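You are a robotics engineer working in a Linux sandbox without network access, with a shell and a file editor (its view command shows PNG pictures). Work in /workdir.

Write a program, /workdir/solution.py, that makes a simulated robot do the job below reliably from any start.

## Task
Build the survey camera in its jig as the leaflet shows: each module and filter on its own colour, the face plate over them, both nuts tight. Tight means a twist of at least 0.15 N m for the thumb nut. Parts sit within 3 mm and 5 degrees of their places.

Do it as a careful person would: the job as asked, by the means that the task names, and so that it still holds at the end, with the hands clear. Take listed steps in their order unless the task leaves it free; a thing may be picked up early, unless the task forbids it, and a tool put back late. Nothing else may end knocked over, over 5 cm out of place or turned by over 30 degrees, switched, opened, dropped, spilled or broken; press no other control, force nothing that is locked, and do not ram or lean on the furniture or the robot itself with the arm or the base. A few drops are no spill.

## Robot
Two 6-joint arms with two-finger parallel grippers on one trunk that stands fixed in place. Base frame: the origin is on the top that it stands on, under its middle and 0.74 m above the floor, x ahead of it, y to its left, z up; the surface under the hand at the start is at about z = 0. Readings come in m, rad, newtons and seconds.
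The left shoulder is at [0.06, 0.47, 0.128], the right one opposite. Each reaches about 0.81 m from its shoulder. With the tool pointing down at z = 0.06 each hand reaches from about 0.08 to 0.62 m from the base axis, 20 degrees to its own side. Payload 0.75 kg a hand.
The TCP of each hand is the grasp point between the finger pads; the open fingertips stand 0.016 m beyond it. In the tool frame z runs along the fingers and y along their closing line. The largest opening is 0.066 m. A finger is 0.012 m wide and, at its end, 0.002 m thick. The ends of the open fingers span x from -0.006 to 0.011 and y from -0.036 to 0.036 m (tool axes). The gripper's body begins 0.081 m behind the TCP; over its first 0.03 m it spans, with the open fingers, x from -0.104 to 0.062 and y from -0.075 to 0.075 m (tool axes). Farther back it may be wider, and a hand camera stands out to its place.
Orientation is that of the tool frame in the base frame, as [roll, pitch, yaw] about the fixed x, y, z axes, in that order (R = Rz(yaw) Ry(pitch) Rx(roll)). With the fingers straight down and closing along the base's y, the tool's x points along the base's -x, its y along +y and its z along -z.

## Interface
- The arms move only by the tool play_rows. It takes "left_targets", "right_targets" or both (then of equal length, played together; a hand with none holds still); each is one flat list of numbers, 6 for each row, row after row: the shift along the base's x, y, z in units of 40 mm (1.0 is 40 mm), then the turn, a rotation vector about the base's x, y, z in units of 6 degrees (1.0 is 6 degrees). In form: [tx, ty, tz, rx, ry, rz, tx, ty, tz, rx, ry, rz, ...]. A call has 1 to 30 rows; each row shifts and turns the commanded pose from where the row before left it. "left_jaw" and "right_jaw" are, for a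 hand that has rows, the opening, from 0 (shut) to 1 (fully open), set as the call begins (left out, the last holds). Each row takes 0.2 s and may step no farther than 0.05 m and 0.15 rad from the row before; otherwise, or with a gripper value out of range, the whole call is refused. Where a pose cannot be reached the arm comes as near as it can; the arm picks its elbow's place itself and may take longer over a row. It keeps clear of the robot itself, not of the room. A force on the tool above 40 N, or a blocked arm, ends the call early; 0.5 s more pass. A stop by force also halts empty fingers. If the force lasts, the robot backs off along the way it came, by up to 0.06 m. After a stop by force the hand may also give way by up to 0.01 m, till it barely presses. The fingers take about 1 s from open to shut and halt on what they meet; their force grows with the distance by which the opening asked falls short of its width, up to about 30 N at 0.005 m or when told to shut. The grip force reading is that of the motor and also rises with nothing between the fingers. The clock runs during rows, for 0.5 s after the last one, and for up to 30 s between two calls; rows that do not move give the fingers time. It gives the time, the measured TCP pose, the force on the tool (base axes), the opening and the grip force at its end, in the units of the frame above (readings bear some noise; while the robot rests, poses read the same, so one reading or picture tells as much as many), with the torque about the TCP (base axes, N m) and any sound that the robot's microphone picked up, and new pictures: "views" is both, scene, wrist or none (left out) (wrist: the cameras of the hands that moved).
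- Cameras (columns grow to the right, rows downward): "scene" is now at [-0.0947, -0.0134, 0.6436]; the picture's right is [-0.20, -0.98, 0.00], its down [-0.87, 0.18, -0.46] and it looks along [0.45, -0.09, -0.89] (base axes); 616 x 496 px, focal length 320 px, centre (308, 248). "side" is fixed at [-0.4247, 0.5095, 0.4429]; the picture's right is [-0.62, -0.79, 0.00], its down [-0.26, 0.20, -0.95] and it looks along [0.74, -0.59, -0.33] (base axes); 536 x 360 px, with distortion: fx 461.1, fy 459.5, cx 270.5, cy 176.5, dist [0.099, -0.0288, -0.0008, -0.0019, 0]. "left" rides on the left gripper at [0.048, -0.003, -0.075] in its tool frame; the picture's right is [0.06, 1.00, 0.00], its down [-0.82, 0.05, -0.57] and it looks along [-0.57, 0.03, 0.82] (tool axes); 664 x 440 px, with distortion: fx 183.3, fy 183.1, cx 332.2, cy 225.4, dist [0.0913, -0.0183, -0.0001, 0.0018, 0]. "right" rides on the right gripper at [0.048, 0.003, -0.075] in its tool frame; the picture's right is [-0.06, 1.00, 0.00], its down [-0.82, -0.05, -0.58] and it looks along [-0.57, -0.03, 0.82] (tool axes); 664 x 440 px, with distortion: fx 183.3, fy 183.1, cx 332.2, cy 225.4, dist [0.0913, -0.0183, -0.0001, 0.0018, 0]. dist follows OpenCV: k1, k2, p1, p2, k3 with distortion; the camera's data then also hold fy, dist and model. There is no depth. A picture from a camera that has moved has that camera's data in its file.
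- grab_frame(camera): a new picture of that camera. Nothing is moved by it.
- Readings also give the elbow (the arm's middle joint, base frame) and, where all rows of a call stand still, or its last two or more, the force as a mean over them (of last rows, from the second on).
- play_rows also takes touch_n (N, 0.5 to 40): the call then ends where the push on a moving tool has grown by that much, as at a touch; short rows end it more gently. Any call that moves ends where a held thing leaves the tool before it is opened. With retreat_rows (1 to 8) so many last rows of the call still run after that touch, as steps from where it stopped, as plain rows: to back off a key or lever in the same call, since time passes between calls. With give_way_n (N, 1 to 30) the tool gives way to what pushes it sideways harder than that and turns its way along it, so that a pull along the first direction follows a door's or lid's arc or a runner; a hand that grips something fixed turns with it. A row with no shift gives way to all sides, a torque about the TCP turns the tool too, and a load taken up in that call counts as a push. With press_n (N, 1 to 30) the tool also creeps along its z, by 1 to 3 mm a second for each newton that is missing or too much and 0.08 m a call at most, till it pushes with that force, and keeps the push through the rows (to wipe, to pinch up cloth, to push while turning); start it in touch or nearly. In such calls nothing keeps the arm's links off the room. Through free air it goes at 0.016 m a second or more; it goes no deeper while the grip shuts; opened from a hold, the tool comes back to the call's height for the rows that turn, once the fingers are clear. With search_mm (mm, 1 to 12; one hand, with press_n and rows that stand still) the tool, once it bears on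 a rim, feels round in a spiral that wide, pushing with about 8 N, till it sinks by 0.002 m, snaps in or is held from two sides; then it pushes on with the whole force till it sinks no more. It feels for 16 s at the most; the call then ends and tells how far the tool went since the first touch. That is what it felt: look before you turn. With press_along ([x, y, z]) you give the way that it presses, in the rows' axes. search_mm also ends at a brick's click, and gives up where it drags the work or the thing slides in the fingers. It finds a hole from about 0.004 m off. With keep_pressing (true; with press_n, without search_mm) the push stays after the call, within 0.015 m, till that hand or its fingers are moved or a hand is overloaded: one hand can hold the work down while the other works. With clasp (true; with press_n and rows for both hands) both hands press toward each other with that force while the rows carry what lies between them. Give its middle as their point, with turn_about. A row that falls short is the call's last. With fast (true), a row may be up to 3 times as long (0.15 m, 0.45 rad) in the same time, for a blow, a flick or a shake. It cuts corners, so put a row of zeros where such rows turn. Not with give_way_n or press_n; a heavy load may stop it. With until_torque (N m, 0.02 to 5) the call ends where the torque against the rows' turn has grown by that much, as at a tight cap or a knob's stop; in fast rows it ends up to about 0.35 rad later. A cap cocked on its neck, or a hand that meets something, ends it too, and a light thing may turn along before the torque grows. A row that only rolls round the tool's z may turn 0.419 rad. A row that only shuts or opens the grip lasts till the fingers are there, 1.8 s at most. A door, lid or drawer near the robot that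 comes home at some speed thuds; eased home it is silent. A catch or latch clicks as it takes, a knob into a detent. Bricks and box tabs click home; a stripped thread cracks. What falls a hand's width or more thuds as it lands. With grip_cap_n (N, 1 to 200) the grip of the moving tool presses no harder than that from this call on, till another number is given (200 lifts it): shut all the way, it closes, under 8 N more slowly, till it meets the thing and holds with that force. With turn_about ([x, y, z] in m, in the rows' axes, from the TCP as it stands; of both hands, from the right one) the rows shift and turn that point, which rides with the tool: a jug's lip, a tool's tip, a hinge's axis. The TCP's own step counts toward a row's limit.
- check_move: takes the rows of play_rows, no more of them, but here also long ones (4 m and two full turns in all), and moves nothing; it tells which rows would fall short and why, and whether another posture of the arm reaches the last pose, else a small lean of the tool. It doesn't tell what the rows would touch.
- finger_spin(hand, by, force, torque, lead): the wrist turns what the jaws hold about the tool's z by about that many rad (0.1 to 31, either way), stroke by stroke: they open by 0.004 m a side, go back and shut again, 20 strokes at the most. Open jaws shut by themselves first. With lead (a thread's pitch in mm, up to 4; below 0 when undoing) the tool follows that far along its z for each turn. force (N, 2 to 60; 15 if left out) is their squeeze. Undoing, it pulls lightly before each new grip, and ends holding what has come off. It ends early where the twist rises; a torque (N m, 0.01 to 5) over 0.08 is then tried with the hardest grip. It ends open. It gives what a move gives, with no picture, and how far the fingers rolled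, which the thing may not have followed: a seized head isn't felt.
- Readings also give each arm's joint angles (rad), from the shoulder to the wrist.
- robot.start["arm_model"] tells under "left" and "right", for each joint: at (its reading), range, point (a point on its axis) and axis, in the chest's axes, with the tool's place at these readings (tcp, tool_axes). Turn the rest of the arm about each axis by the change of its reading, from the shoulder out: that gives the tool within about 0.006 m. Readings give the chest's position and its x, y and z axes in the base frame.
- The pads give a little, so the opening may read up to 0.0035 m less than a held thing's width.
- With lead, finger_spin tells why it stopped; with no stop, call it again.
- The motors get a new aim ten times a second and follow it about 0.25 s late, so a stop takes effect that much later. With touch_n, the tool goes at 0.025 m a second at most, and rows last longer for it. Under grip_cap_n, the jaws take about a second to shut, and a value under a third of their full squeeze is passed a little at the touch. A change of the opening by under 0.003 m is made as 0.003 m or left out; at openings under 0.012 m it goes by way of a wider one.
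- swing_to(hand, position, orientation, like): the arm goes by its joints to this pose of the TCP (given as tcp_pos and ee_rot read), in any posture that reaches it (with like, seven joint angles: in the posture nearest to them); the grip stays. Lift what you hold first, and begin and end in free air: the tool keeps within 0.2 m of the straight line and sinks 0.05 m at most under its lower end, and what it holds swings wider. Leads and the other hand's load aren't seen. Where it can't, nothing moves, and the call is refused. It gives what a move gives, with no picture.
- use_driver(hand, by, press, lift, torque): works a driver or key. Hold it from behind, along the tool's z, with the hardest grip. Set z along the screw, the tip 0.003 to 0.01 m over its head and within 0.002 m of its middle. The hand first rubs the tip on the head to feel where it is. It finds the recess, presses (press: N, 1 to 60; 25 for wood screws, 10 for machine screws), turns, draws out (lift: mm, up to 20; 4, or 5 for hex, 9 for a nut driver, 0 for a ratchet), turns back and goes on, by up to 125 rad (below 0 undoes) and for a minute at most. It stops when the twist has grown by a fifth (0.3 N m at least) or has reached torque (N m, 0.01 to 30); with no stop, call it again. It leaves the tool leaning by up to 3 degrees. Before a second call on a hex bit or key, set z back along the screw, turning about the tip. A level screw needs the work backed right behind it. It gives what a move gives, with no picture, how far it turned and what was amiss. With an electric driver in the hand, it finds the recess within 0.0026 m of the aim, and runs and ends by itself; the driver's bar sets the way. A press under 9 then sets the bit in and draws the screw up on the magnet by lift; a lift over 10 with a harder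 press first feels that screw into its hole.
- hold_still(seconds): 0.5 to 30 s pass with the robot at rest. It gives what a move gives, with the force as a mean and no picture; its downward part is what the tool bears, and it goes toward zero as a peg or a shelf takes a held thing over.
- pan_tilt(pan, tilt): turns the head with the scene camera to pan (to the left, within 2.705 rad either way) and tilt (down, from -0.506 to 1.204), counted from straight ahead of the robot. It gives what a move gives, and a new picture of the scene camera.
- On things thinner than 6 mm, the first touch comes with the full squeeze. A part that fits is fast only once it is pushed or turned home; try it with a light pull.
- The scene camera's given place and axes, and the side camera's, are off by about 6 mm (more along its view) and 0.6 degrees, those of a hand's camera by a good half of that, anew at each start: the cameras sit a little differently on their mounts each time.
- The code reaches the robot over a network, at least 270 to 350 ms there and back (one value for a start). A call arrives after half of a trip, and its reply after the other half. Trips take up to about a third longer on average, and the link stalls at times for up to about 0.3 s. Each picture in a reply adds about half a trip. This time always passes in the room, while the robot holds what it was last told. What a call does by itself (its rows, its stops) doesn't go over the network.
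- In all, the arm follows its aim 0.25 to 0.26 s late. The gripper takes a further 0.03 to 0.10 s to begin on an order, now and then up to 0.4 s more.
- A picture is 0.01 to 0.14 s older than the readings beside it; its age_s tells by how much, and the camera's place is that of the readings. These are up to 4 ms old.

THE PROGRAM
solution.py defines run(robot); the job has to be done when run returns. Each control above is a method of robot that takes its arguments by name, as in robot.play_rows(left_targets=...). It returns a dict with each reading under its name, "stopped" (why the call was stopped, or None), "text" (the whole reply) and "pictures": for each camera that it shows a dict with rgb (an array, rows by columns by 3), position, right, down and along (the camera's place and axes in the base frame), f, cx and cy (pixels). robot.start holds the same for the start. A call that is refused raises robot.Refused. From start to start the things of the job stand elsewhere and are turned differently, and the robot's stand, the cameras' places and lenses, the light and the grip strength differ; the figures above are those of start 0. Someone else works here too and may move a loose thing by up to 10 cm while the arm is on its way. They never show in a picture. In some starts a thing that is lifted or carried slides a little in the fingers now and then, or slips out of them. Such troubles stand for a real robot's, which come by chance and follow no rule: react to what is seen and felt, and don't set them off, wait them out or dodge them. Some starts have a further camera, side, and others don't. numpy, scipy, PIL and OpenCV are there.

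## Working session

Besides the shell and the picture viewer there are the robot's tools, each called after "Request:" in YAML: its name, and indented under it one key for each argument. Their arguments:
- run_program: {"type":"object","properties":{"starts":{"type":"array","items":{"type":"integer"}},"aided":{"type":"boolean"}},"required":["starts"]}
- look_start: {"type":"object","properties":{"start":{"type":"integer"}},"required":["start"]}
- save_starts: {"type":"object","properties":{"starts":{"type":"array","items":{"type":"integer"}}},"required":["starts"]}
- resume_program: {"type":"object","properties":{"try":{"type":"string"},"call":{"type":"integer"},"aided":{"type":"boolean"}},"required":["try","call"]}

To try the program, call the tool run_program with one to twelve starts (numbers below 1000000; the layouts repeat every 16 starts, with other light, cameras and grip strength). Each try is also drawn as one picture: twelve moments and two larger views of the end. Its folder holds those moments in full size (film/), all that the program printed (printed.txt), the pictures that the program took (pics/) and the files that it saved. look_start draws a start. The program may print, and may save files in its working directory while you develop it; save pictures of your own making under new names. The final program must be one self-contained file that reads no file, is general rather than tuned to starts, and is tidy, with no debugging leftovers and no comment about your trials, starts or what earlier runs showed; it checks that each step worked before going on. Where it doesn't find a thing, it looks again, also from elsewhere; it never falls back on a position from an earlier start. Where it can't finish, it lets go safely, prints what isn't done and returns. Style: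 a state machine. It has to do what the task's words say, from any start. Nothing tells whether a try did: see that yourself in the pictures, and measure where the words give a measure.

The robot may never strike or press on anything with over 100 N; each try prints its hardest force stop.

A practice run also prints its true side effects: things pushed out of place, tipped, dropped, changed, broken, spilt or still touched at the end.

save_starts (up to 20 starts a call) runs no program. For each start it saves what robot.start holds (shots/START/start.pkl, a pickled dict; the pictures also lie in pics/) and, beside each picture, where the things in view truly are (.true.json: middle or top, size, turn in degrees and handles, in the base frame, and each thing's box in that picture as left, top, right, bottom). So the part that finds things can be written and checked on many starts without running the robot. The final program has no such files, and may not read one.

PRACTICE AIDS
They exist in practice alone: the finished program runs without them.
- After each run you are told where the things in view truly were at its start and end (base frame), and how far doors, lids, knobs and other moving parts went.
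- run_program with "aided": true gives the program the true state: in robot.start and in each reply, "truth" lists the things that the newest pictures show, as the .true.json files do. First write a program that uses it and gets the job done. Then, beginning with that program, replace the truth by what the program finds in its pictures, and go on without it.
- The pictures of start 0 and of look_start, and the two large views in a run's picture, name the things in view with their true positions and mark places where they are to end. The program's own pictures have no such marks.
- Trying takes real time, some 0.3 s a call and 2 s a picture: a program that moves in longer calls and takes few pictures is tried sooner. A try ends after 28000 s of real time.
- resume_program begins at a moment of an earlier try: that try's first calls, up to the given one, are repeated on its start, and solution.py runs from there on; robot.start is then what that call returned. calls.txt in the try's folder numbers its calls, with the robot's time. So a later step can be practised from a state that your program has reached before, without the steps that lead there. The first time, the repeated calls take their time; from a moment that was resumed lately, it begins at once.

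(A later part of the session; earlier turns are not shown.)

```bash
cd /workdir && ls && wc -l src/* dev/*.py && cat build.sh && cat src/a_geometry* src/b_shapes* src/c_parts*
```

```text
__pycache__
build.sh
dev
pics
runs
shots
solution.py
src
start0
view
    76 src/a_geometry.py
    87 src/b_shapes.py
   103 src/c_parts.py
   207 src/d_vision.py
   130 src/e_survey.py
   305 src/f_arm.py
   236 src/g_bench.py
   470 src/h_job.py
    69 dev/ba.py
    26 dev/ba_prep.py
    36 dev/base.py
    42 dev/common.py
    49 dev/d1.py
    34 dev/e1.py
    42 dev/e10.py
    14 dev/e11.py
     8 dev/e12.py
    14 dev/e2.py
    25 dev/e3.py
    10 dev/e4.py
    31 dev/e5.py
     5 dev/e6.py
   102 dev/e7.py
    46 dev/e7lib.py
    21 dev/e8.py
    10 dev/e9.py
    13 dev/ev1.py
    18 dev/ev2.py
    19 dev/fr.py
     3 dev/fr2.py
     5 dev/fr3.py
    11 dev/k1.py
    19 dev/k2.py
    16 dev/k3.py
    23 dev/k4.py
    29 dev/k5.py
    20 dev/k6.py
    18 dev/k7.py
    53 dev/k8.py
    28 dev/kin.py
    42 dev/lib.py
    10 dev/logwrap.py
    60 dev/m1.py
    18 dev/m2.py
    21 dev/mont.py
    30 dev/pl.py
    11 dev/plot.py
    10 dev/summ.py
    15 dev/sv.py
     9 dev/t.py
    73 dev/trace.py
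    85 dev/vis.py
    16 dev/x1.py
  2873 total
#!/bin/bash
cd /workdir
if [ "$1" = final ]; then cat src/[a-z]_*.py > solution.py; else cat src/[a-z]_*.py dev/trace.py $1 > solution.py; fi
python -m pyflakes solution.py 2>/dev/null; python -c "import ast;ast.parse(open('solution.py').read())"; wc -l solution.py
import itertools
from collections import Counter, namedtuple

import cv2
import numpy as np
from scipy import ndimage
from scipy.spatial.transform import Rotation

# ----------------------------------------------------------------------------- geometry

MM = 0.001
DEG = np.pi / 180
X, Y, Z = np.eye(3)


def turn(vector):
    """Rotation matrix of a rotation vector."""
    return cv2.Rodrigues(np.asarray(vector, float))[0]


def turn_of(matrix):
    """Rotation vector of a rotation matrix."""
    return Rotation.from_matrix(matrix).as_rotvec()


def unit(vector):
    vector = np.asarray(vector, float)
    return vector / np.maximum(np.linalg.norm(vector, axis=-1, keepdims=True), 1e-12)


def square_up(matrix):
    u, _, vt = np.linalg.svd(np.asarray(matrix, float))
    return u @ vt


def wrap(angle, period=2 * np.pi):
    return (angle + period / 2) % period - period / 2


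class Pose:
    """A rigid transform: position p and rotation matrix R."""

    def __init__(self, p=(0, 0, 0), R=np.eye(3)):
        self.p, self.R = np.array(p, float), np.array(R, float)

    @staticmethod
    def flat(x, y, z=0.0, yaw=0.0):
        return Pose((x, y, z), turn(Z * yaw))

    def __matmul__(self, other):
        if isinstance(other, Pose):
            return Pose(self.p + self.R @ other.p, self.R @ other.R)
        return np.asarray(other, float) @ self.R.T + self.p

    @property
    def inv(self):
        return Pose(-self.R.T @ self.p, self.R.T)

    @property
    def yaw(self):
        return np.arctan2(self.R[1, 0], self.R[0, 0])

    @property
    def lean(self):
        return np.arccos(np.clip(self.R[2, 2], -1, 1))

    def moved(self, shift):
        return Pose(self.p + shift, self.R)

    def nudged(self, twist):
        """Shifted and turned about its own origin, by a twist in the outer axes."""
        return Pose(self.p + twist[:3], turn(twist[3:]) @ self.R)

    def twist_to(self, other):
        return np.r_[other.p - self.p, turn_of(other.R @ self.R.T)]


# ----------------------------------------------------------------------------- shapes of the parts

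# An upright cylinder or box. Three paints are special: "hole" is cut out of the other solids of its
# shape, "line" is only a thin dark outline, and "skip" hides things but has no edges of its own.
Solid = namedtuple("Solid", "round x y hx hy z0 z1 paint")
FILM = 0.02 * MM


def disc(paint, diameter, z0, z1, x=0.0, y=0.0):
    return Solid(True, x, y, diameter / 2, diameter / 2, z0, z1, paint)


def block(paint, sx, sy, z0, z1, x=0.0, y=0.0):
    return Solid(False, x, y, sx / 2, sy / 2, z0, z1, paint)


def span_inside(solid, eye, rays):
    """Where rays from eye enter and leave a solid (enter > leave for a miss)."""
    rays = np.where(np.abs(rays) < 1e-12, 1e-12, rays)
    origin = eye - (solid.x, solid.y, 0)
    a = (np.array([-solid.hx, -solid.hy, solid.z0]) - origin) / rays
    b = (np.array([solid.hx, solid.hy, solid.z1]) - origin) / rays
    enter, leave = np.minimum(a, b).max(-1), np.maximum(a, b).min(-1)
    if solid.round:
        square = rays[..., 0] ** 2 + rays[..., 1] ** 2
        middle = -(rays[..., :2] @ origin[:2]) / square
        half = middle ** 2 - (origin[:2] @ origin[:2] - solid.hx ** 2) / square
        root = np.sqrt(np.maximum(half, 0))
        enter = np.maximum(enter, middle - root)
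        leave = np.where(half > 0, np.minimum(leave, middle + root), -np.inf)
    return enter, leave


def cast(scene, eye, rays):
    """Distance and paint of the first thing on each ray; scene is a list of (shape, pose)."""
    depth = np.full(rays.shape[:-1], np.inf)
    paint = np.full(rays.shape[:-1], "", dtype="U8")
    for shape, pose in scene:
        own_eye, own_rays = pose.inv @ eye, rays @ pose.R
        holes = [span_inside(s, own_eye, own_rays) for s in shape if s.paint == "hole"]
        for solid in shape:
            if solid.paint in ("hole", "line"):
                continue
            enter, leave = span_inside(solid, own_eye, own_rays)
            for hole_in, hole_out in holes:
                enter = np.where((hole_in <= enter) & (enter < hole_out), hole_out, enter)
            hit = (enter < leave) & (enter > 0) & (enter < depth)
            depth[hit], paint[hit] = enter[hit], solid.paint
    return depth, paint


def wire(shape, eye, step):
    """Points and tangents along all lines of a shape that may show as edges from eye."""
    points, tangents = [np.zeros((0, 3))], [np.zeros((0, 3))]

    def line(a, b):
        a, b = np.array(a), np.array(b)
        length = np.linalg.norm(b - a)
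        margin = min(1.5 * MM, length / 4) / length
        share = np.linspace(margin, 1 - margin, max(2, int(length / step)))[:, None]
        points.append(a + (b - a) * share)
        tangents.append(np.tile((b - a) / length, (len(share), 1)))

    for s in shape:
        tall = s.z1 - s.z0 > 0.5 * MM
        levels = (s.z0, s.z1) if tall else (s.z1,)
        if s.round:
            angle = np.linspace(0, 2 * np.pi, max(8, int(2 * np.pi * s.hx / step)), endpoint=False)
            ring = np.c_[np.cos(angle), np.sin(angle), 0 * angle]
            for z in levels:
                points.append(ring * s.hx + (s.x, s.y, z))
                tangents.append(np.cross(Z, ring))
            off = eye[:2] - (s.x, s.y)
            spread = np.arccos(min(1.0, s.hx / max(np.linalg.norm(off), 1e-9)))
            sides = np.arctan2(off[1], off[0]) + np.array([-spread, spread])
            posts = np.c_[s.x + s.hx * np.cos(sides), s.y + s.hx * np.sin(sides)]
        else:
            posts = np.array([(s.x + i * s.hx, s.y + j * s.hy) for i, j in ((1, 1), (-1, 1), (-1, -1), (1, -1))])
            for z in levels:
                for a, b in zip(posts, np.roll(posts, 1, 0)):
                    line((*a, z), (*b, z))
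        if s.z1 - s.z0 > 4 * MM:
            for post in posts:
                line((*post, s.z0), (*post, s.z1))
    return np.vstack(points), np.vstack(tangents)



COLOURS = ("red", "green", "blue", "purple")
CORNERS = ((1, 1), (1, -1), (-1, 1), (-1, -1))
PITCH = 25 * MM            # pockets lie this far from the housing's middle, along both axes
STUD = 68 * MM             # and the studs this far along its y
RIM = 28.5 * MM            # heights above the table
FLOOR = 16 * MM
POST_TOP = 45.6 * MM
STUD_TOP = 55 * MM
BODY = 26 * MM             # height of a module without its lens barrel
BARREL_TOP = 36.8 * MM
SHEET = 2.8 * MM           # thickness of the face plate
SEAT = FLOOR + 0.5 * MM    # underside of a seated module
LEAFLET_WIDTH = 0.42
LEAFLET_LEAN = 20 * DEG
LEAFLET = [block("skip", 0.15, LEAFLET_WIDTH, 0, 0.285, 0.075)]
JIG = [block("white", 136 * MM, 178 * MM, 0, 8 * MM), block("white", 118 * MM, 118 * MM, 8 * MM, 18 * MM)]
MAST = [disc("skip", 0.1, 0, 0.02), disc("skip", 0.07, 0, 0.7)]
ARM_BASE = [disc("skip", 0.19, 0, 0.17)]
TABLE = [block("skip", 2, 2, -0.1, 0)]


def housing_shape(frames):
    shape = [block("white", 100 * MM, 100 * MM, 8 * MM, RIM)]
    for (i, j), colour in zip(CORNERS, frames):
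        shape.append(block(colour, 39.85 * MM, 39.85 * MM, RIM, RIM + FILM, i * PITCH, j * PITCH))
        shape.append(block("hole", 31.3 * MM, 31.3 * MM, FLOOR, RIM + 2 * FILM, i * PITCH, j * PITCH))
    for side in (-1, 1):
        shape.append(disc("white", 14 * MM, 8 * MM, POST_TOP, 0, side * STUD))
        shape.append(disc("skip", 5 * MM, POST_TOP, STUD_TOP, 0, side * STUD))
    return shape


def module_shape(colour):
    screws = [disc("white", 3 * MM, BODY, BODY + FILM, i * 11.95 * MM, j * 11.95 * MM) for i, j in CORNERS]
    return [block(colour, 29.2 * MM, 29.2 * MM, 0, BODY), disc("black", 15.6 * MM, BODY, BARREL_TOP), *screws]


def filter_shape(colour):
    return [disc(colour, 28.7 * MM, 0, 2 * MM), disc(colour, 21.85 * MM, 2 * MM, 15.7 * MM),
            disc(colour, 17.9 * MM, 15.7 * MM, 18.3 * MM), disc("line", 15.85 * MM, 18.3 * MM, 18.3 * MM)]


def plate_shape(paint="black"):
    shape = [block(paint, 156 * MM, 92.3 * MM, 0, SHEET), block(paint, 14 * MM, 14 * MM, SHEET, 25 * MM),
             disc("red", 10.8 * MM, 25 * MM, 25 * MM + FILM)]
    shape += [disc("hole", 23.65 * MM, -FILM, SHEET + FILM, i * PITCH, j * PITCH) for i, j in CORNERS]
    return shape + [disc("hole", 5.6 * MM, -FILM, SHEET + FILM, i * STUD, 0) for i in (-1, 1)]


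def nut_shape(paint="gold"):
    """Only its top has a colour of its own; the sides mirror what is around."""
    return [disc(paint, 23.3 * MM, 20.7 * MM, 21.1 * MM), disc("skip", 23.2 * MM, 9.3 * MM, 20.7 * MM),
            disc("skip", 14 * MM, 0, 9.3 * MM), disc("black", 5.1 * MM, 21.1 * MM, 21.1 * MM + FILM)]


# width: what the jaws read on it; opening, release: the jaws before taking it and after letting it go;
# tips: the fingertips' height over its underside; pad: the point of the tool that is put on its axis;
# top: where the gripped stretch ends; period: the turn after which it looks the same (small if round);
# entry: how far above its seat it first meets the work.
Kind = namedtuple("Kind", "name shape width opening release tips pad top period entry")
MODULE = Kind("camera module", module_shape, 28.7 * MM, 47 * MM, 38 * MM, 8 * MM, (3.3 * MM, 0, 11 * MM), BODY, 90 * DEG, RIM - SEAT)
FILTER = Kind("lens filter", filter_shape, 20.7 * MM, 42 * MM, 32 * MM, 5 * MM, (3.3 * MM, 0, 11 * MM), 15.7 * MM, 15 * DEG, BARREL_TOP - BODY)
PLATE = Kind("face plate", plate_shape, 15 * MM, 34 * MM, 24 * MM, 6 * MM, (3.3 * MM, 0, 11 * MM), 25 * MM, 180 * DEG, 15.5 * MM)
NUT = Kind("thumb nut", nut_shape, 22.5 * MM, 41 * MM, 32 * MM, 3 * MM, (0.5 * MM, 0, 4 * MM), 21.2 * MM, 15 * DEG, 0)


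def finger_shape(opening):
    """The two fingers in the tool frame, a little generous; edges that they hide are left out."""
    shape = []
    for back in np.arange(0, 64, 8) * MM:
        far = back + 8 * MM
        x0, x1 = -2.5 * MM - 0.36 * far, 9.7 * MM + 0.2 * far
        y0, y1 = opening / 2 - 0.5 * MM + 0.09 * back, opening / 2 + 3 * MM + 0.5 * far
        for side in (-1, 1):
            shape.append(block("skip", x1 - x0, y1 - y0, 16 * MM - far, 16.5 * MM - back, (x0 + x1) / 2, side * (y0 + y1) / 2))
    return shape


def hand_points(opening):
    """Points on the outside of the fingers, and on that of the gripper's body, in the tool frame."""
    fingers = [(x, side * y, 16 * MM - back)
               for back in np.array([0, 4, 8, 13, 19, 26, 35, 45, 60, 78]) * MM for side in (-1, 1)
               for x in np.linspace(-1.5 * MM - 0.35 * back, 8.7 * MM + 0.2 * back, 3)
               for y in (opening / 2 + 0.1 * back, opening / 2 + 2.5 * MM + 0.5 * min(back, 0.06))]
    body = [(x, y, z) for z in (-0.081, -0.111, -0.15) for x in np.linspace(-0.104, 0.062, 7) for y in np.linspace(-0.075, 0.075, 7)]
    camera = [(x, y, -0.062) for x in (0.034, 0.064) for y in (-0.016, 0.016)]
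    return np.array(fingers), np.array(body + camera)


def clearance(points, scene):
    """How far points stay from a list of (shape, pose); below zero where they are inside."""
    least = 1.0
    for shape, pose in scene:
        own = pose.inv @ points
        for s in shape:
            if s.paint != "hole" and s.z1 - s.z0 > 2 * FILM:
                across = np.abs(own[:, :2] - (s.x, s.y))
                gaps = [np.hypot(*across.T) - s.hx] if s.round else list((across - (s.hx, s.hy)).T)
                gaps = np.array(gaps + [np.maximum(s.z0 - own[:, 2], own[:, 2] - s.z1)])
                least = min(least, (np.linalg.norm(np.maximum(gaps, 0), axis=0) + np.minimum(gaps.max(0), 0)).min())
    return least
```

```bash
cd /workdir && cat src/h_job*
```

```text
# ----------------------------------------------------------------------------- the job

WOUND = 2.85                         # a stroke of the wrist goes from this roll to its opposite
QUICK_STROKES = 5                    # so many strokes cannot yet bring a nut to its seat
MOST_STROKES = 14
SEATED_TWIST = 0.16                  # readings in N m; they include the friction of the wrist
ENOUGH_TWIST = 0.21
FULL_TWIST = 0.3
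MOST_VISITS = 12                     # of one state for one part
GAZES = ((0, 1.1), (0.35, 1.15), (-0.35, 1.15), (0, 0.9))
LOOKOUTS = ((0.26, 0.05), (0.36, 0.25), (0.12, 0.2), (0.36, 0.5))
CLOSE = (5, 4, 3, 2, 1.5, 1.5)       # pixels searched across each edge, round by round
FIRM_HOLD = (MM, 0.6 * MM, 1.2 * MM, 0.012, 0.02, 0.015)     # how far a held part may shift and turn, in the tool's axes
LOOSE_HOLD = (4 * MM, MM, 5 * MM, 0.02, 0.1, 0.02)


def along(pose, spread):
    """The covariance of a spread that is given in the axes of a pose."""
    root = np.kron(np.eye(2), pose.R) * spread
    return root @ root.T


def trusted(found, count=15):
    return found.share > 0.55 and found.count >= count


class Job:
    """The state machine. Each state is a method that does one step, checks it and returns the next state."""

    def __init__(self, robot):
        self.robot = robot
        self.arms = [Arm(robot, side) for side in ("left", "right")]
        self.bench = Bench(self.arms)
        self.arm = self.arms[0]                  # the arm at work; the other one is parked
        self.part = None                         # the part being built in
        self.held = None                         # its pose in the tool frame while it is held
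        self.goal = None                         # its seat in the housing's frame, turned to suit the hand
        self.strokes = 0
        self.visits = Counter()
        self.trouble = ""

    def run(self):
        state = self.begin
        while state:
            self.visits[state] += 1
            if self.visits[state] > (MOST_STROKES if state == self.screw else MOST_VISITS):
                self.trouble = f"'{state.__name__}' was tried too often"
                state = self.give_up
            try:
                state = state()
            except (Halted, self.robot.Refused) as stop:
                self.trouble = str(stop)
                state = self.recover

    # moves

    def rise(self):
        if self.arm.tool.p[2] < TRAVEL - 10 * MM:
            self.arm.line(raised(self.arm.tool))

    def travel(self, target, jaw=None):
        self.rise()
        load = self.held @ wire(self.part.shape, Z, 0.02)[0] if self.held else np.zeros((0, 3))
        path = self.bench.route(self.arm, target, load)
        if path is None:
            raise Halted("no free way for the hand")
        self.arm.follow(path, jaw)

    def park(self):
        rest = stance(0.3, self.arm.chain.shoulder[1], 0.22)
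        if np.linalg.norm(self.arm.tool.p - rest.p) > 0.05:
            self.travel(rest)

    def use(self, arm):
        if arm is not self.arm:
            self.park()
            self.arm = arm

    def over(self, height):
        """The tool pose that holds the part at a height above its seat."""
        return (self.bench.housing @ self.goal).moved(Z * height) @ self.held.inv

    def align(self, height):
        """Brings the held part to a height above its seat by eye; False if the hold is no longer good."""
        for _ in range(3):
            self.arm.line(self.over(height))
            self.arm.settle(self.over(height), 0.6 * MM, self.held.p, tries=2)
            if not self.sight_load():
                return False
            if np.hypot(*self.offset().p[:2]) < 1.1 * MM:
                break
        return True

    # looking

    def offset(self):
        """The held part's pose, counted from its seat."""
        return (self.bench.housing @ self.goal).inv @ self.arm.tool @ self.held

    def sight_work(self, view, hidden):
        """Updates the housing's pose, from its frames or from the face plate that covers them."""
        bench = self.bench
        plate = next(iter(bench.built(PLATE)), None)
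        place = plate.place if plate else Pose()
        shape = plate.shape if plate else bench.work()[0][0]
        others = (bench.work(plate) if plate else bench.work()[1:]) + [self.arm.fingers, *hidden]
        found = fit(view, shape, bench.housing @ place, [2 * MM] * 3 + [0.004, 0.004, 0.015], others,
                    prior=bench.home @ place, reaches=CLOSE)
        if trusted(found, 60):
            bench.housing = found.pose @ place.inv
        return trusted(found, 60)

    def sight_held(self, view):
        """Updates the part's pose in the hand; False if it is gone or about to go."""
        kind, tool = self.part.kind, self.arm.tool
        if self.arm.width < kind.width / 2:
            return False
        shape, before, others = self.part.shape, tool @ self.held, self.bench.work() + [self.arm.fingers]
        found = fit(view, shape, before, along(tool, FIRM_HOLD), others, reaches=(3, 2, 1.5, 1.5))
        if found.share < 0.75 or np.linalg.norm(found.pose.p - before.p) > 2 * MM:
            start = slide_search(view, shape, before, 13 * MM, others, stride=MM, axes=tool.R.T[::2])[0]
            slid = [fit(view, shape, pose, along(tool, LOOSE_HOLD), others, prior=before, reaches=CLOSE) for pose in (before, start)]
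            found = max([found._replace(share=found.share + 0.05), *slid], key=lambda found: found.share * found.count ** 0.5)
        if not trusted(found):
            return False
        self.held = tool.inv @ found.pose
        pad, tip = self.held.inv @ np.array([kind.pad, TIP])
        return tip[2] < kind.top - 3 * MM and np.hypot(*pad[:2]) < (3 * MM if kind is NUT else kind.width / 4 + 2 * MM)

    def sight_load(self):
        """Looks at the held part and the work under it."""
        view = self.arm.look()
        good = self.sight_held(view)
        self.sight_work(view, [(self.part.shape, self.arm.tool @ self.held)])
        return good

    def sight_loose(self, view, part, radius):
        """The fit of a part near where it is thought to lie, and how well it shows; or None and 0."""
        yaws = {MODULE: np.arange(-40, 41, 10), PLATE: (-4, 0, 4)}.get(part.kind, (0,)) if radius > 20 * MM else (0,)
        others = [self.arm.fingers, *self.bench.work()]
        start, score = slide_search(view, part.shape, part.pose, radius, others, np.array(yaws) * DEG)
        found = fit(view, part.shape, start, [0.01, 0.01, 0.0007, 0.01, 0.01, 0.15], others,
                    prior=Pose(start.p * (1, 1, 0), start.R), reaches=CLOSE)
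        if score < 0.45 or not trusted(found):
            return None, 0
        return Pose.flat(*found.pose.p, found.pose.yaw), score * found.share

    def sight_nut(self, view):
        """The nut's pose counted from the tip of its stud, or None if it is not there."""
        stud = self.bench.housing @ self.goal
        others = self.bench.work() + [self.arm.fingers]
        guess = stud.moved(-Z * min(0.7 * self.strokes, 5) * MM)
        found = fit(view, self.part.shape, guess, [2 * MM] * 3 + [0.01] * 3, others, reaches=CLOSE)
        return stud.inv @ found.pose if trusted(found) else None

    # states: getting ready

    def begin(self):
        """Takes both arms out of the head camera's view."""
        for self.arm in self.arms:
            self.arm.anchor()
            self.arm.line(stance(0.3, self.arm.chain.shoulder[1], 0.22), OPENING)
        return self.survey

    def survey(self):
        """Finds the housing, the leaflet and the parts with the head camera."""
        for pan, tilt in GAZES:
            self.bench.take_stock(Survey(View(self.robot.pan_tilt(pan=pan, tilt=tilt)["pictures"]["scene"])))
            if self.bench.leaflet and all(part.pose for part in self.bench.parts):
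                break
        if self.bench.home is None:
            self.trouble = "the housing was not found"
            return self.give_up
        return self.calibrate

    def calibrate(self):
        """Measures the errors of each arm from pictures of the housing and of its own fingers."""
        bench = self.bench
        shape = bench.work()[0][0]
        for arm in self.arms[::-1]:
            self.use(arm)
            pictures = []
            for tool in bench.vantages(arm):
                self.travel(tool, OPENING)
                view = arm.look()
                pictures.append(view.rgb)
                radius, yaws = (21 * MM, (0,)) if arm.sightings else (48 * MM, (-6, -3, 0, 3, 6))
                start = slide_search(view, shape, bench.home, radius, [arm.fingers], np.array(yaws) * DEG, 3 * MM)[0]
                found = fit(view, shape, start, [0.02] * 3 + [0.1] * 3, [arm.fingers], reaches=(7, *CLOSE))
                if found.share > 0.7 and found.count > 150:
                    arm.sight_housing(view, found, bench.home)
            if len(arm.sightings) < 4 or not arm.sight_fingers(pictures):
                return self.calibrate
            arm.calibrate()
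        return self.choose

    # states: fetching a part

    def choose(self):
        """Takes the next part in the leaflet's order: modules, filters, face plate, nuts."""
        self.visits.clear()
        self.bench.shunned = []
        left = self.bench.loose()
        if not left:
            return self.finish
        kind = left[0].kind
        side = 1 if kind is NUT else -np.sign(self.arm.chain.shoulder[1])
        self.part = min(self.bench.loose(kind), key=lambda part: side * part.pose.p[1] if part.pose else np.inf)
        return self.approach

    def approach(self):
        """Takes a hand over the part and finds it, and its neighbours, in that hand's picture."""
        bench, part = self.bench, self.part
        plan = part.pose and bench.plan(part, self.arm)
        if not plan or not plan.arm:
            return self.search
        self.use(plan.arm)
        self.travel(raised(plan.tool), part.kind.opening)
        view = self.arm.look()
        pose, merit = self.sight_loose(view, part, 36 * MM)
        for other in bench.loose():
            if other is not part and other.pose and other.rough and np.linalg.norm(other.pose.p - part.pose.p) < 0.11:
                other.pose = self.sight_loose(view, other, 24 * MM)[0] or other.pose
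        if pose is None:
            bench.shunned.append(plan.tool)
            return self.search
        part.pose, part.rough = pose, False
        return self.grasp

    def search(self):
        """Looks for the part anew: with the head camera, then from the hands."""
        part, bench = self.part, self.bench
        part.pose = None
        self.park()
        for pan, tilt in GAZES[:3]:
            bench.take_stock(Survey(View(self.robot.pan_tilt(pan=pan, tilt=tilt)["pictures"]["scene"])))
            if part.pose:
                return self.approach
        for arm in self.arms:
            self.use(arm)
            for x, y in LOOKOUTS:
                self.travel(stance(x, y * np.sign(arm.chain.shoulder[1]), 0.17), OPENING)
                bench.take_stock(Survey(arm.look(), [arm.fingers]))
                if part.pose:
                    return self.approach
        self.trouble = f"the {part} was not found"
        return self.give_up

    def grasp(self):
        """Looks at the part from close by, takes it and lifts it."""
        part, kind = self.part, self.part.kind
        plan = self.bench.plan(part, self.arm)
        if not plan.arm:
            self.trouble = f"no hand can get at the {part}"
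            return self.give_up
        self.use(plan.arm)
        arm, grasp = self.arm, part.pose.inv @ plan.tool
        self.travel(raised(plan.tool), kind.opening)
        arm.line(plan.tool.moved(Z * 42 * MM))
        pose = self.sight_loose(arm.look(), part, 12 * MM)[0]
        if pose is None:
            return self.approach
        part.pose = pose
        arm.line((pose @ grasp).moved(Z * 5 * MM))
        arm.line(pose @ grasp)
        arm.settle(pose @ grasp, MM, tries=2)
        if np.linalg.norm(arm.tool.p - (pose @ grasp).p) < 3.5 * MM:
            arm.grip(0)
        if not kind.width - 3 * MM < arm.width < kind.width + 9 * MM:
            self.bench.shunned.append(plan.tool)
            arm.grip(kind.opening)
            return self.approach
        self.held = arm.tool.inv @ pose
        self.held.p[1] = 0
        self.rise()
        return self.carry

    def carry(self):
        """Checks the hold and takes the part over its seat."""
        bench, part = self.bench, self.part
        if not self.sight_held(self.arm.look()):
            return self.put_down
        best = bench.best_stance(self.arm, part, bench.housing @ bench.seat(part), self.held.inv, True)
        if best.tool is None or (part.kind is NUT and np.arccos(-self.held.R[2, 2]) > 6 * DEG):
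            return self.put_down
        self.goal = bench.housing.inv @ best.tool @ self.held
        self.travel(raised(best.tool))
        return self.start_thread if part.kind is NUT else self.seat

    def put_down(self):
        """Sets the part on bare table, for a new hold or for the other arm."""
        arm, bench, part = self.arm, self.bench, self.part
        if arm.width < part.kind.width / 2:
            self.held = None
            return self.search
        spots = itertools.chain(bench.way_stations(part, arm.tool.p, 1), bench.way_stations(part, bench.housing.p * (0.6, 0, 0), 6),
                      itertools.islice(bench.free_spots(part.kind, arm.tool.p, part), 30))
        tool = next((best.tool for best in (bench.best_stance(arm, part, spot, self.held.inv) for spot in spots) if best.tool), None)
        if tool is None:
            raise Halted("no room to put the part down")
        spot = tool @ self.held
        self.travel(raised(tool))
        arm.line(spot.moved(Z * 20 * MM) @ self.held.inv)
        self.sight_held(arm.look())
        arm.line(spot.moved(Z * 6 * MM) @ self.held.inv)
        arm.line(spot.moved(-Z * MM) @ self.held.inv, gently=True)
        arm.grip(part.kind.opening)
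        self.held, part.pose = None, spot
        self.rise()
        return self.approach

    # states: building it in

    def seat(self):
        """Lines the part up over its seat, lowers it in and lets go."""
        arm, bench, part, kind = self.arm, self.bench, self.part, self.part.kind
        arm.line(self.over(kind.entry + (27 * MM if kind is FILTER else 12 * MM)))
        view = arm.look()
        if not self.sight_held(view):
            return self.put_down
        hidden = [(part.shape, arm.tool @ self.held)]
        self.sight_work(view, hidden)
        if kind is FILTER:
            module = bench.module_under(part)
            found = fit(view, module.shape, bench.housing @ module.place, [MM, MM, 0.3 * MM, 0.004, 0.004, 0.03],
                        bench.work(module) + hidden + [arm.fingers])
            if trusted(found):
                module.place.p[:2] = self.goal.p[:2] = (bench.housing.inv @ found.pose.p)[:2]
        if not self.align(kind.entry + 4 * MM):
            return self.put_down
        depth = -2 * MM
        if kind is MODULE:
            depth = max(depth, bench.housing.p[2] + RIM + 2.5 * MM - (self.over(0) @ TIP)[2])
        arm.line(self.over(depth), gently=True)
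        self.sight_load()
        if self.offset().p[2] > kind.entry - 3 * MM or self.offset().lean > 12 * DEG:
            return self.seat
        arm.grip(kind.release)
        self.held = None
        self.rise()
        return self.inspect

    def inspect(self):
        """Checks that the part sits at its seat."""
        bench, part = self.bench, self.part
        view = self.arm.look()
        self.sight_work(view, [(part.shape, bench.housing @ self.goal)])
        seat = bench.housing @ self.goal
        spread, reaches = ([MM] * 3 + [0.02] * 3, (2.5, 1.5, 1.5)) if part.kind is FILTER else ([2 * MM] * 3 + [0.06] * 3, CLOSE)
        found = fit(view, part.shape, seat, spread, bench.work() + [self.arm.fingers], reaches=reaches)
        off = seat.inv @ found.pose
        if not trusted(found) or np.linalg.norm(off.p) > 3 * MM or off.lean > 5 * DEG:
            return self.search
        part.place = self.goal if part.kind is FILTER else self.goal @ Pose.flat(*off.p[:2], 0, off.yaw)
        return self.choose

    def start_thread(self):
        """Sets the nut on the tip of its stud and gives it a first turn."""
        arm = self.arm
        arm.roll(WOUND - arm.aim[5], 0.4)
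        self.goal = Pose(self.goal.p, (self.bench.housing.inv @ stance(0, 0, 0, arm.tool.yaw - np.pi) @ self.held).R)
        arm.line(self.over(14 * MM))
        if not self.sight_load():
            return self.put_down
        self.goal = Pose(self.goal.p, (self.bench.housing.inv @ stance(0, 0, 0, arm.tool.yaw - np.pi) @ self.held).R)
        if not self.align(4 * MM):
            return self.put_down
        arm.line(self.over(-3 * MM), gently=True)
        self.sight_load()
        if np.hypot(*self.offset().p[:2]) < 2.2 * MM:
            arm.roll(-2 * WOUND, 0.3)
            self.sight_load()
            if np.hypot(*self.offset().p[:2]) < 2.2 * MM:
                self.strokes = 1
                return self.screw
            arm.roll(2 * WOUND, 0.3)
        arm.line(self.over(14 * MM))
        return self.start_thread

    def screw(self):
        """Takes a new hold of the nut on its stud and turns it by one stroke of the wrist, or to its seat."""
        arm = self.arm
        arm.grip(NUT.release)
        self.held = None
        arm.roll(WOUND - arm.aim[5], 0.4)
        view = arm.look()
        self.sight_work(view, [(self.part.shape, self.bench.housing @ self.goal)])
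        nut = self.sight_nut(view)
        if nut is None:
            self.rise()
            return self.search
        R = stance(0, 0, 0, arm.tool.yaw - np.pi).R
        around = Pose(self.bench.housing @ self.goal.p + Z * (nut.p[2] + 5 * MM + TIP[2]), R)
        arm.settle(around, 1.1 * MM, Z * 4 * MM, tries=3)
        arm.grip(0)
        if arm.width < NUT.width - 3 * MM:
            return self.screw
        self.strokes += 1
        sink = np.linalg.solve(arm.chain.nominal(arm.q)[1], np.r_[-Z * 2.5 * MM, 0, 0, 0])
        arm.play([arm.aim + sink])
        if self.strokes <= QUICK_STROKES:
            arm.roll(-WOUND - arm.aim[5], 0.4)
        while arm.aim[5] > 0.05 - WOUND:
            try:
                arm.roll(max(-WOUND - arm.aim[5], -1.9), 0.1, until_torque=0.12)
            except Halted:
                return self.tighten
            if arm.twist > SEATED_TWIST:
                return self.tighten
        arm.play([arm.aim - sink])
        return self.screw

    def tighten(self):
        """Turns on in small steps until the twist is well over what is asked, then lets go."""
        arm, twists = self.arm, [0.0]
        while len(twists) < 12 and min(twists[-2:]) < FULL_TWIST and arm.aim[5] > -WOUND - 0.15:
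            arm.roll(-0.02, 0.02)
            twists.append(arm.twist)
        tight = min(twists[-2:]) >= FULL_TWIST or np.mean(twists[-4:]) >= ENOUGH_TWIST
        arm.grip(NUT.release)
        arm.aim = arm.q + arm.friction.lag(0)
        arm.anchor()
        if not tight:
            return self.screw
        self.rise()
        view = arm.look()
        self.sight_work(view, [(self.part.shape, self.bench.housing @ self.goal)])
        nut = self.sight_nut(view)
        if nut is None or nut.p[2] > -3 * MM:
            self.trouble = "a nut is stuck above the face plate"
            return self.give_up
        self.part.place = self.goal.moved(Z * nut.p[2])
        return self.choose

    # states: ending

    def recover(self):
        """Gets clear after a move that ended early."""
        arm = self.arm
        if self.bench.home is None:
            return self.survey
        if self.held and arm.width < self.part.kind.width / 2:
            self.held = None
        if not self.held and arm.width < 25 * MM:
            arm.grip(30 * MM)
        arm.line(Pose((*arm.tool.p[:2], max(TRAVEL, arm.tool.p[2])), arm.tool.R))
        arm.anchor()
        if self.part is None:
            return self.calibrate
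        return self.carry if self.held else self.search

    def finish(self):
        self.park()
        print("The survey camera is built and both nuts are tight.")

    def give_up(self):
        """Lets go safely, gets clear and tells what is left."""
        print(f"Stopped: {self.trouble}. Not done:", ", ".join(map(str, self.bench.loose())))
        try:
            if self.held:
                self.put_down()
            self.park()
        except (Halted, self.robot.Refused) as stop:
            print(f"The {self.arm.side} hand could not get clear: {stop}")


def run(robot):
    Job(robot).run()
```

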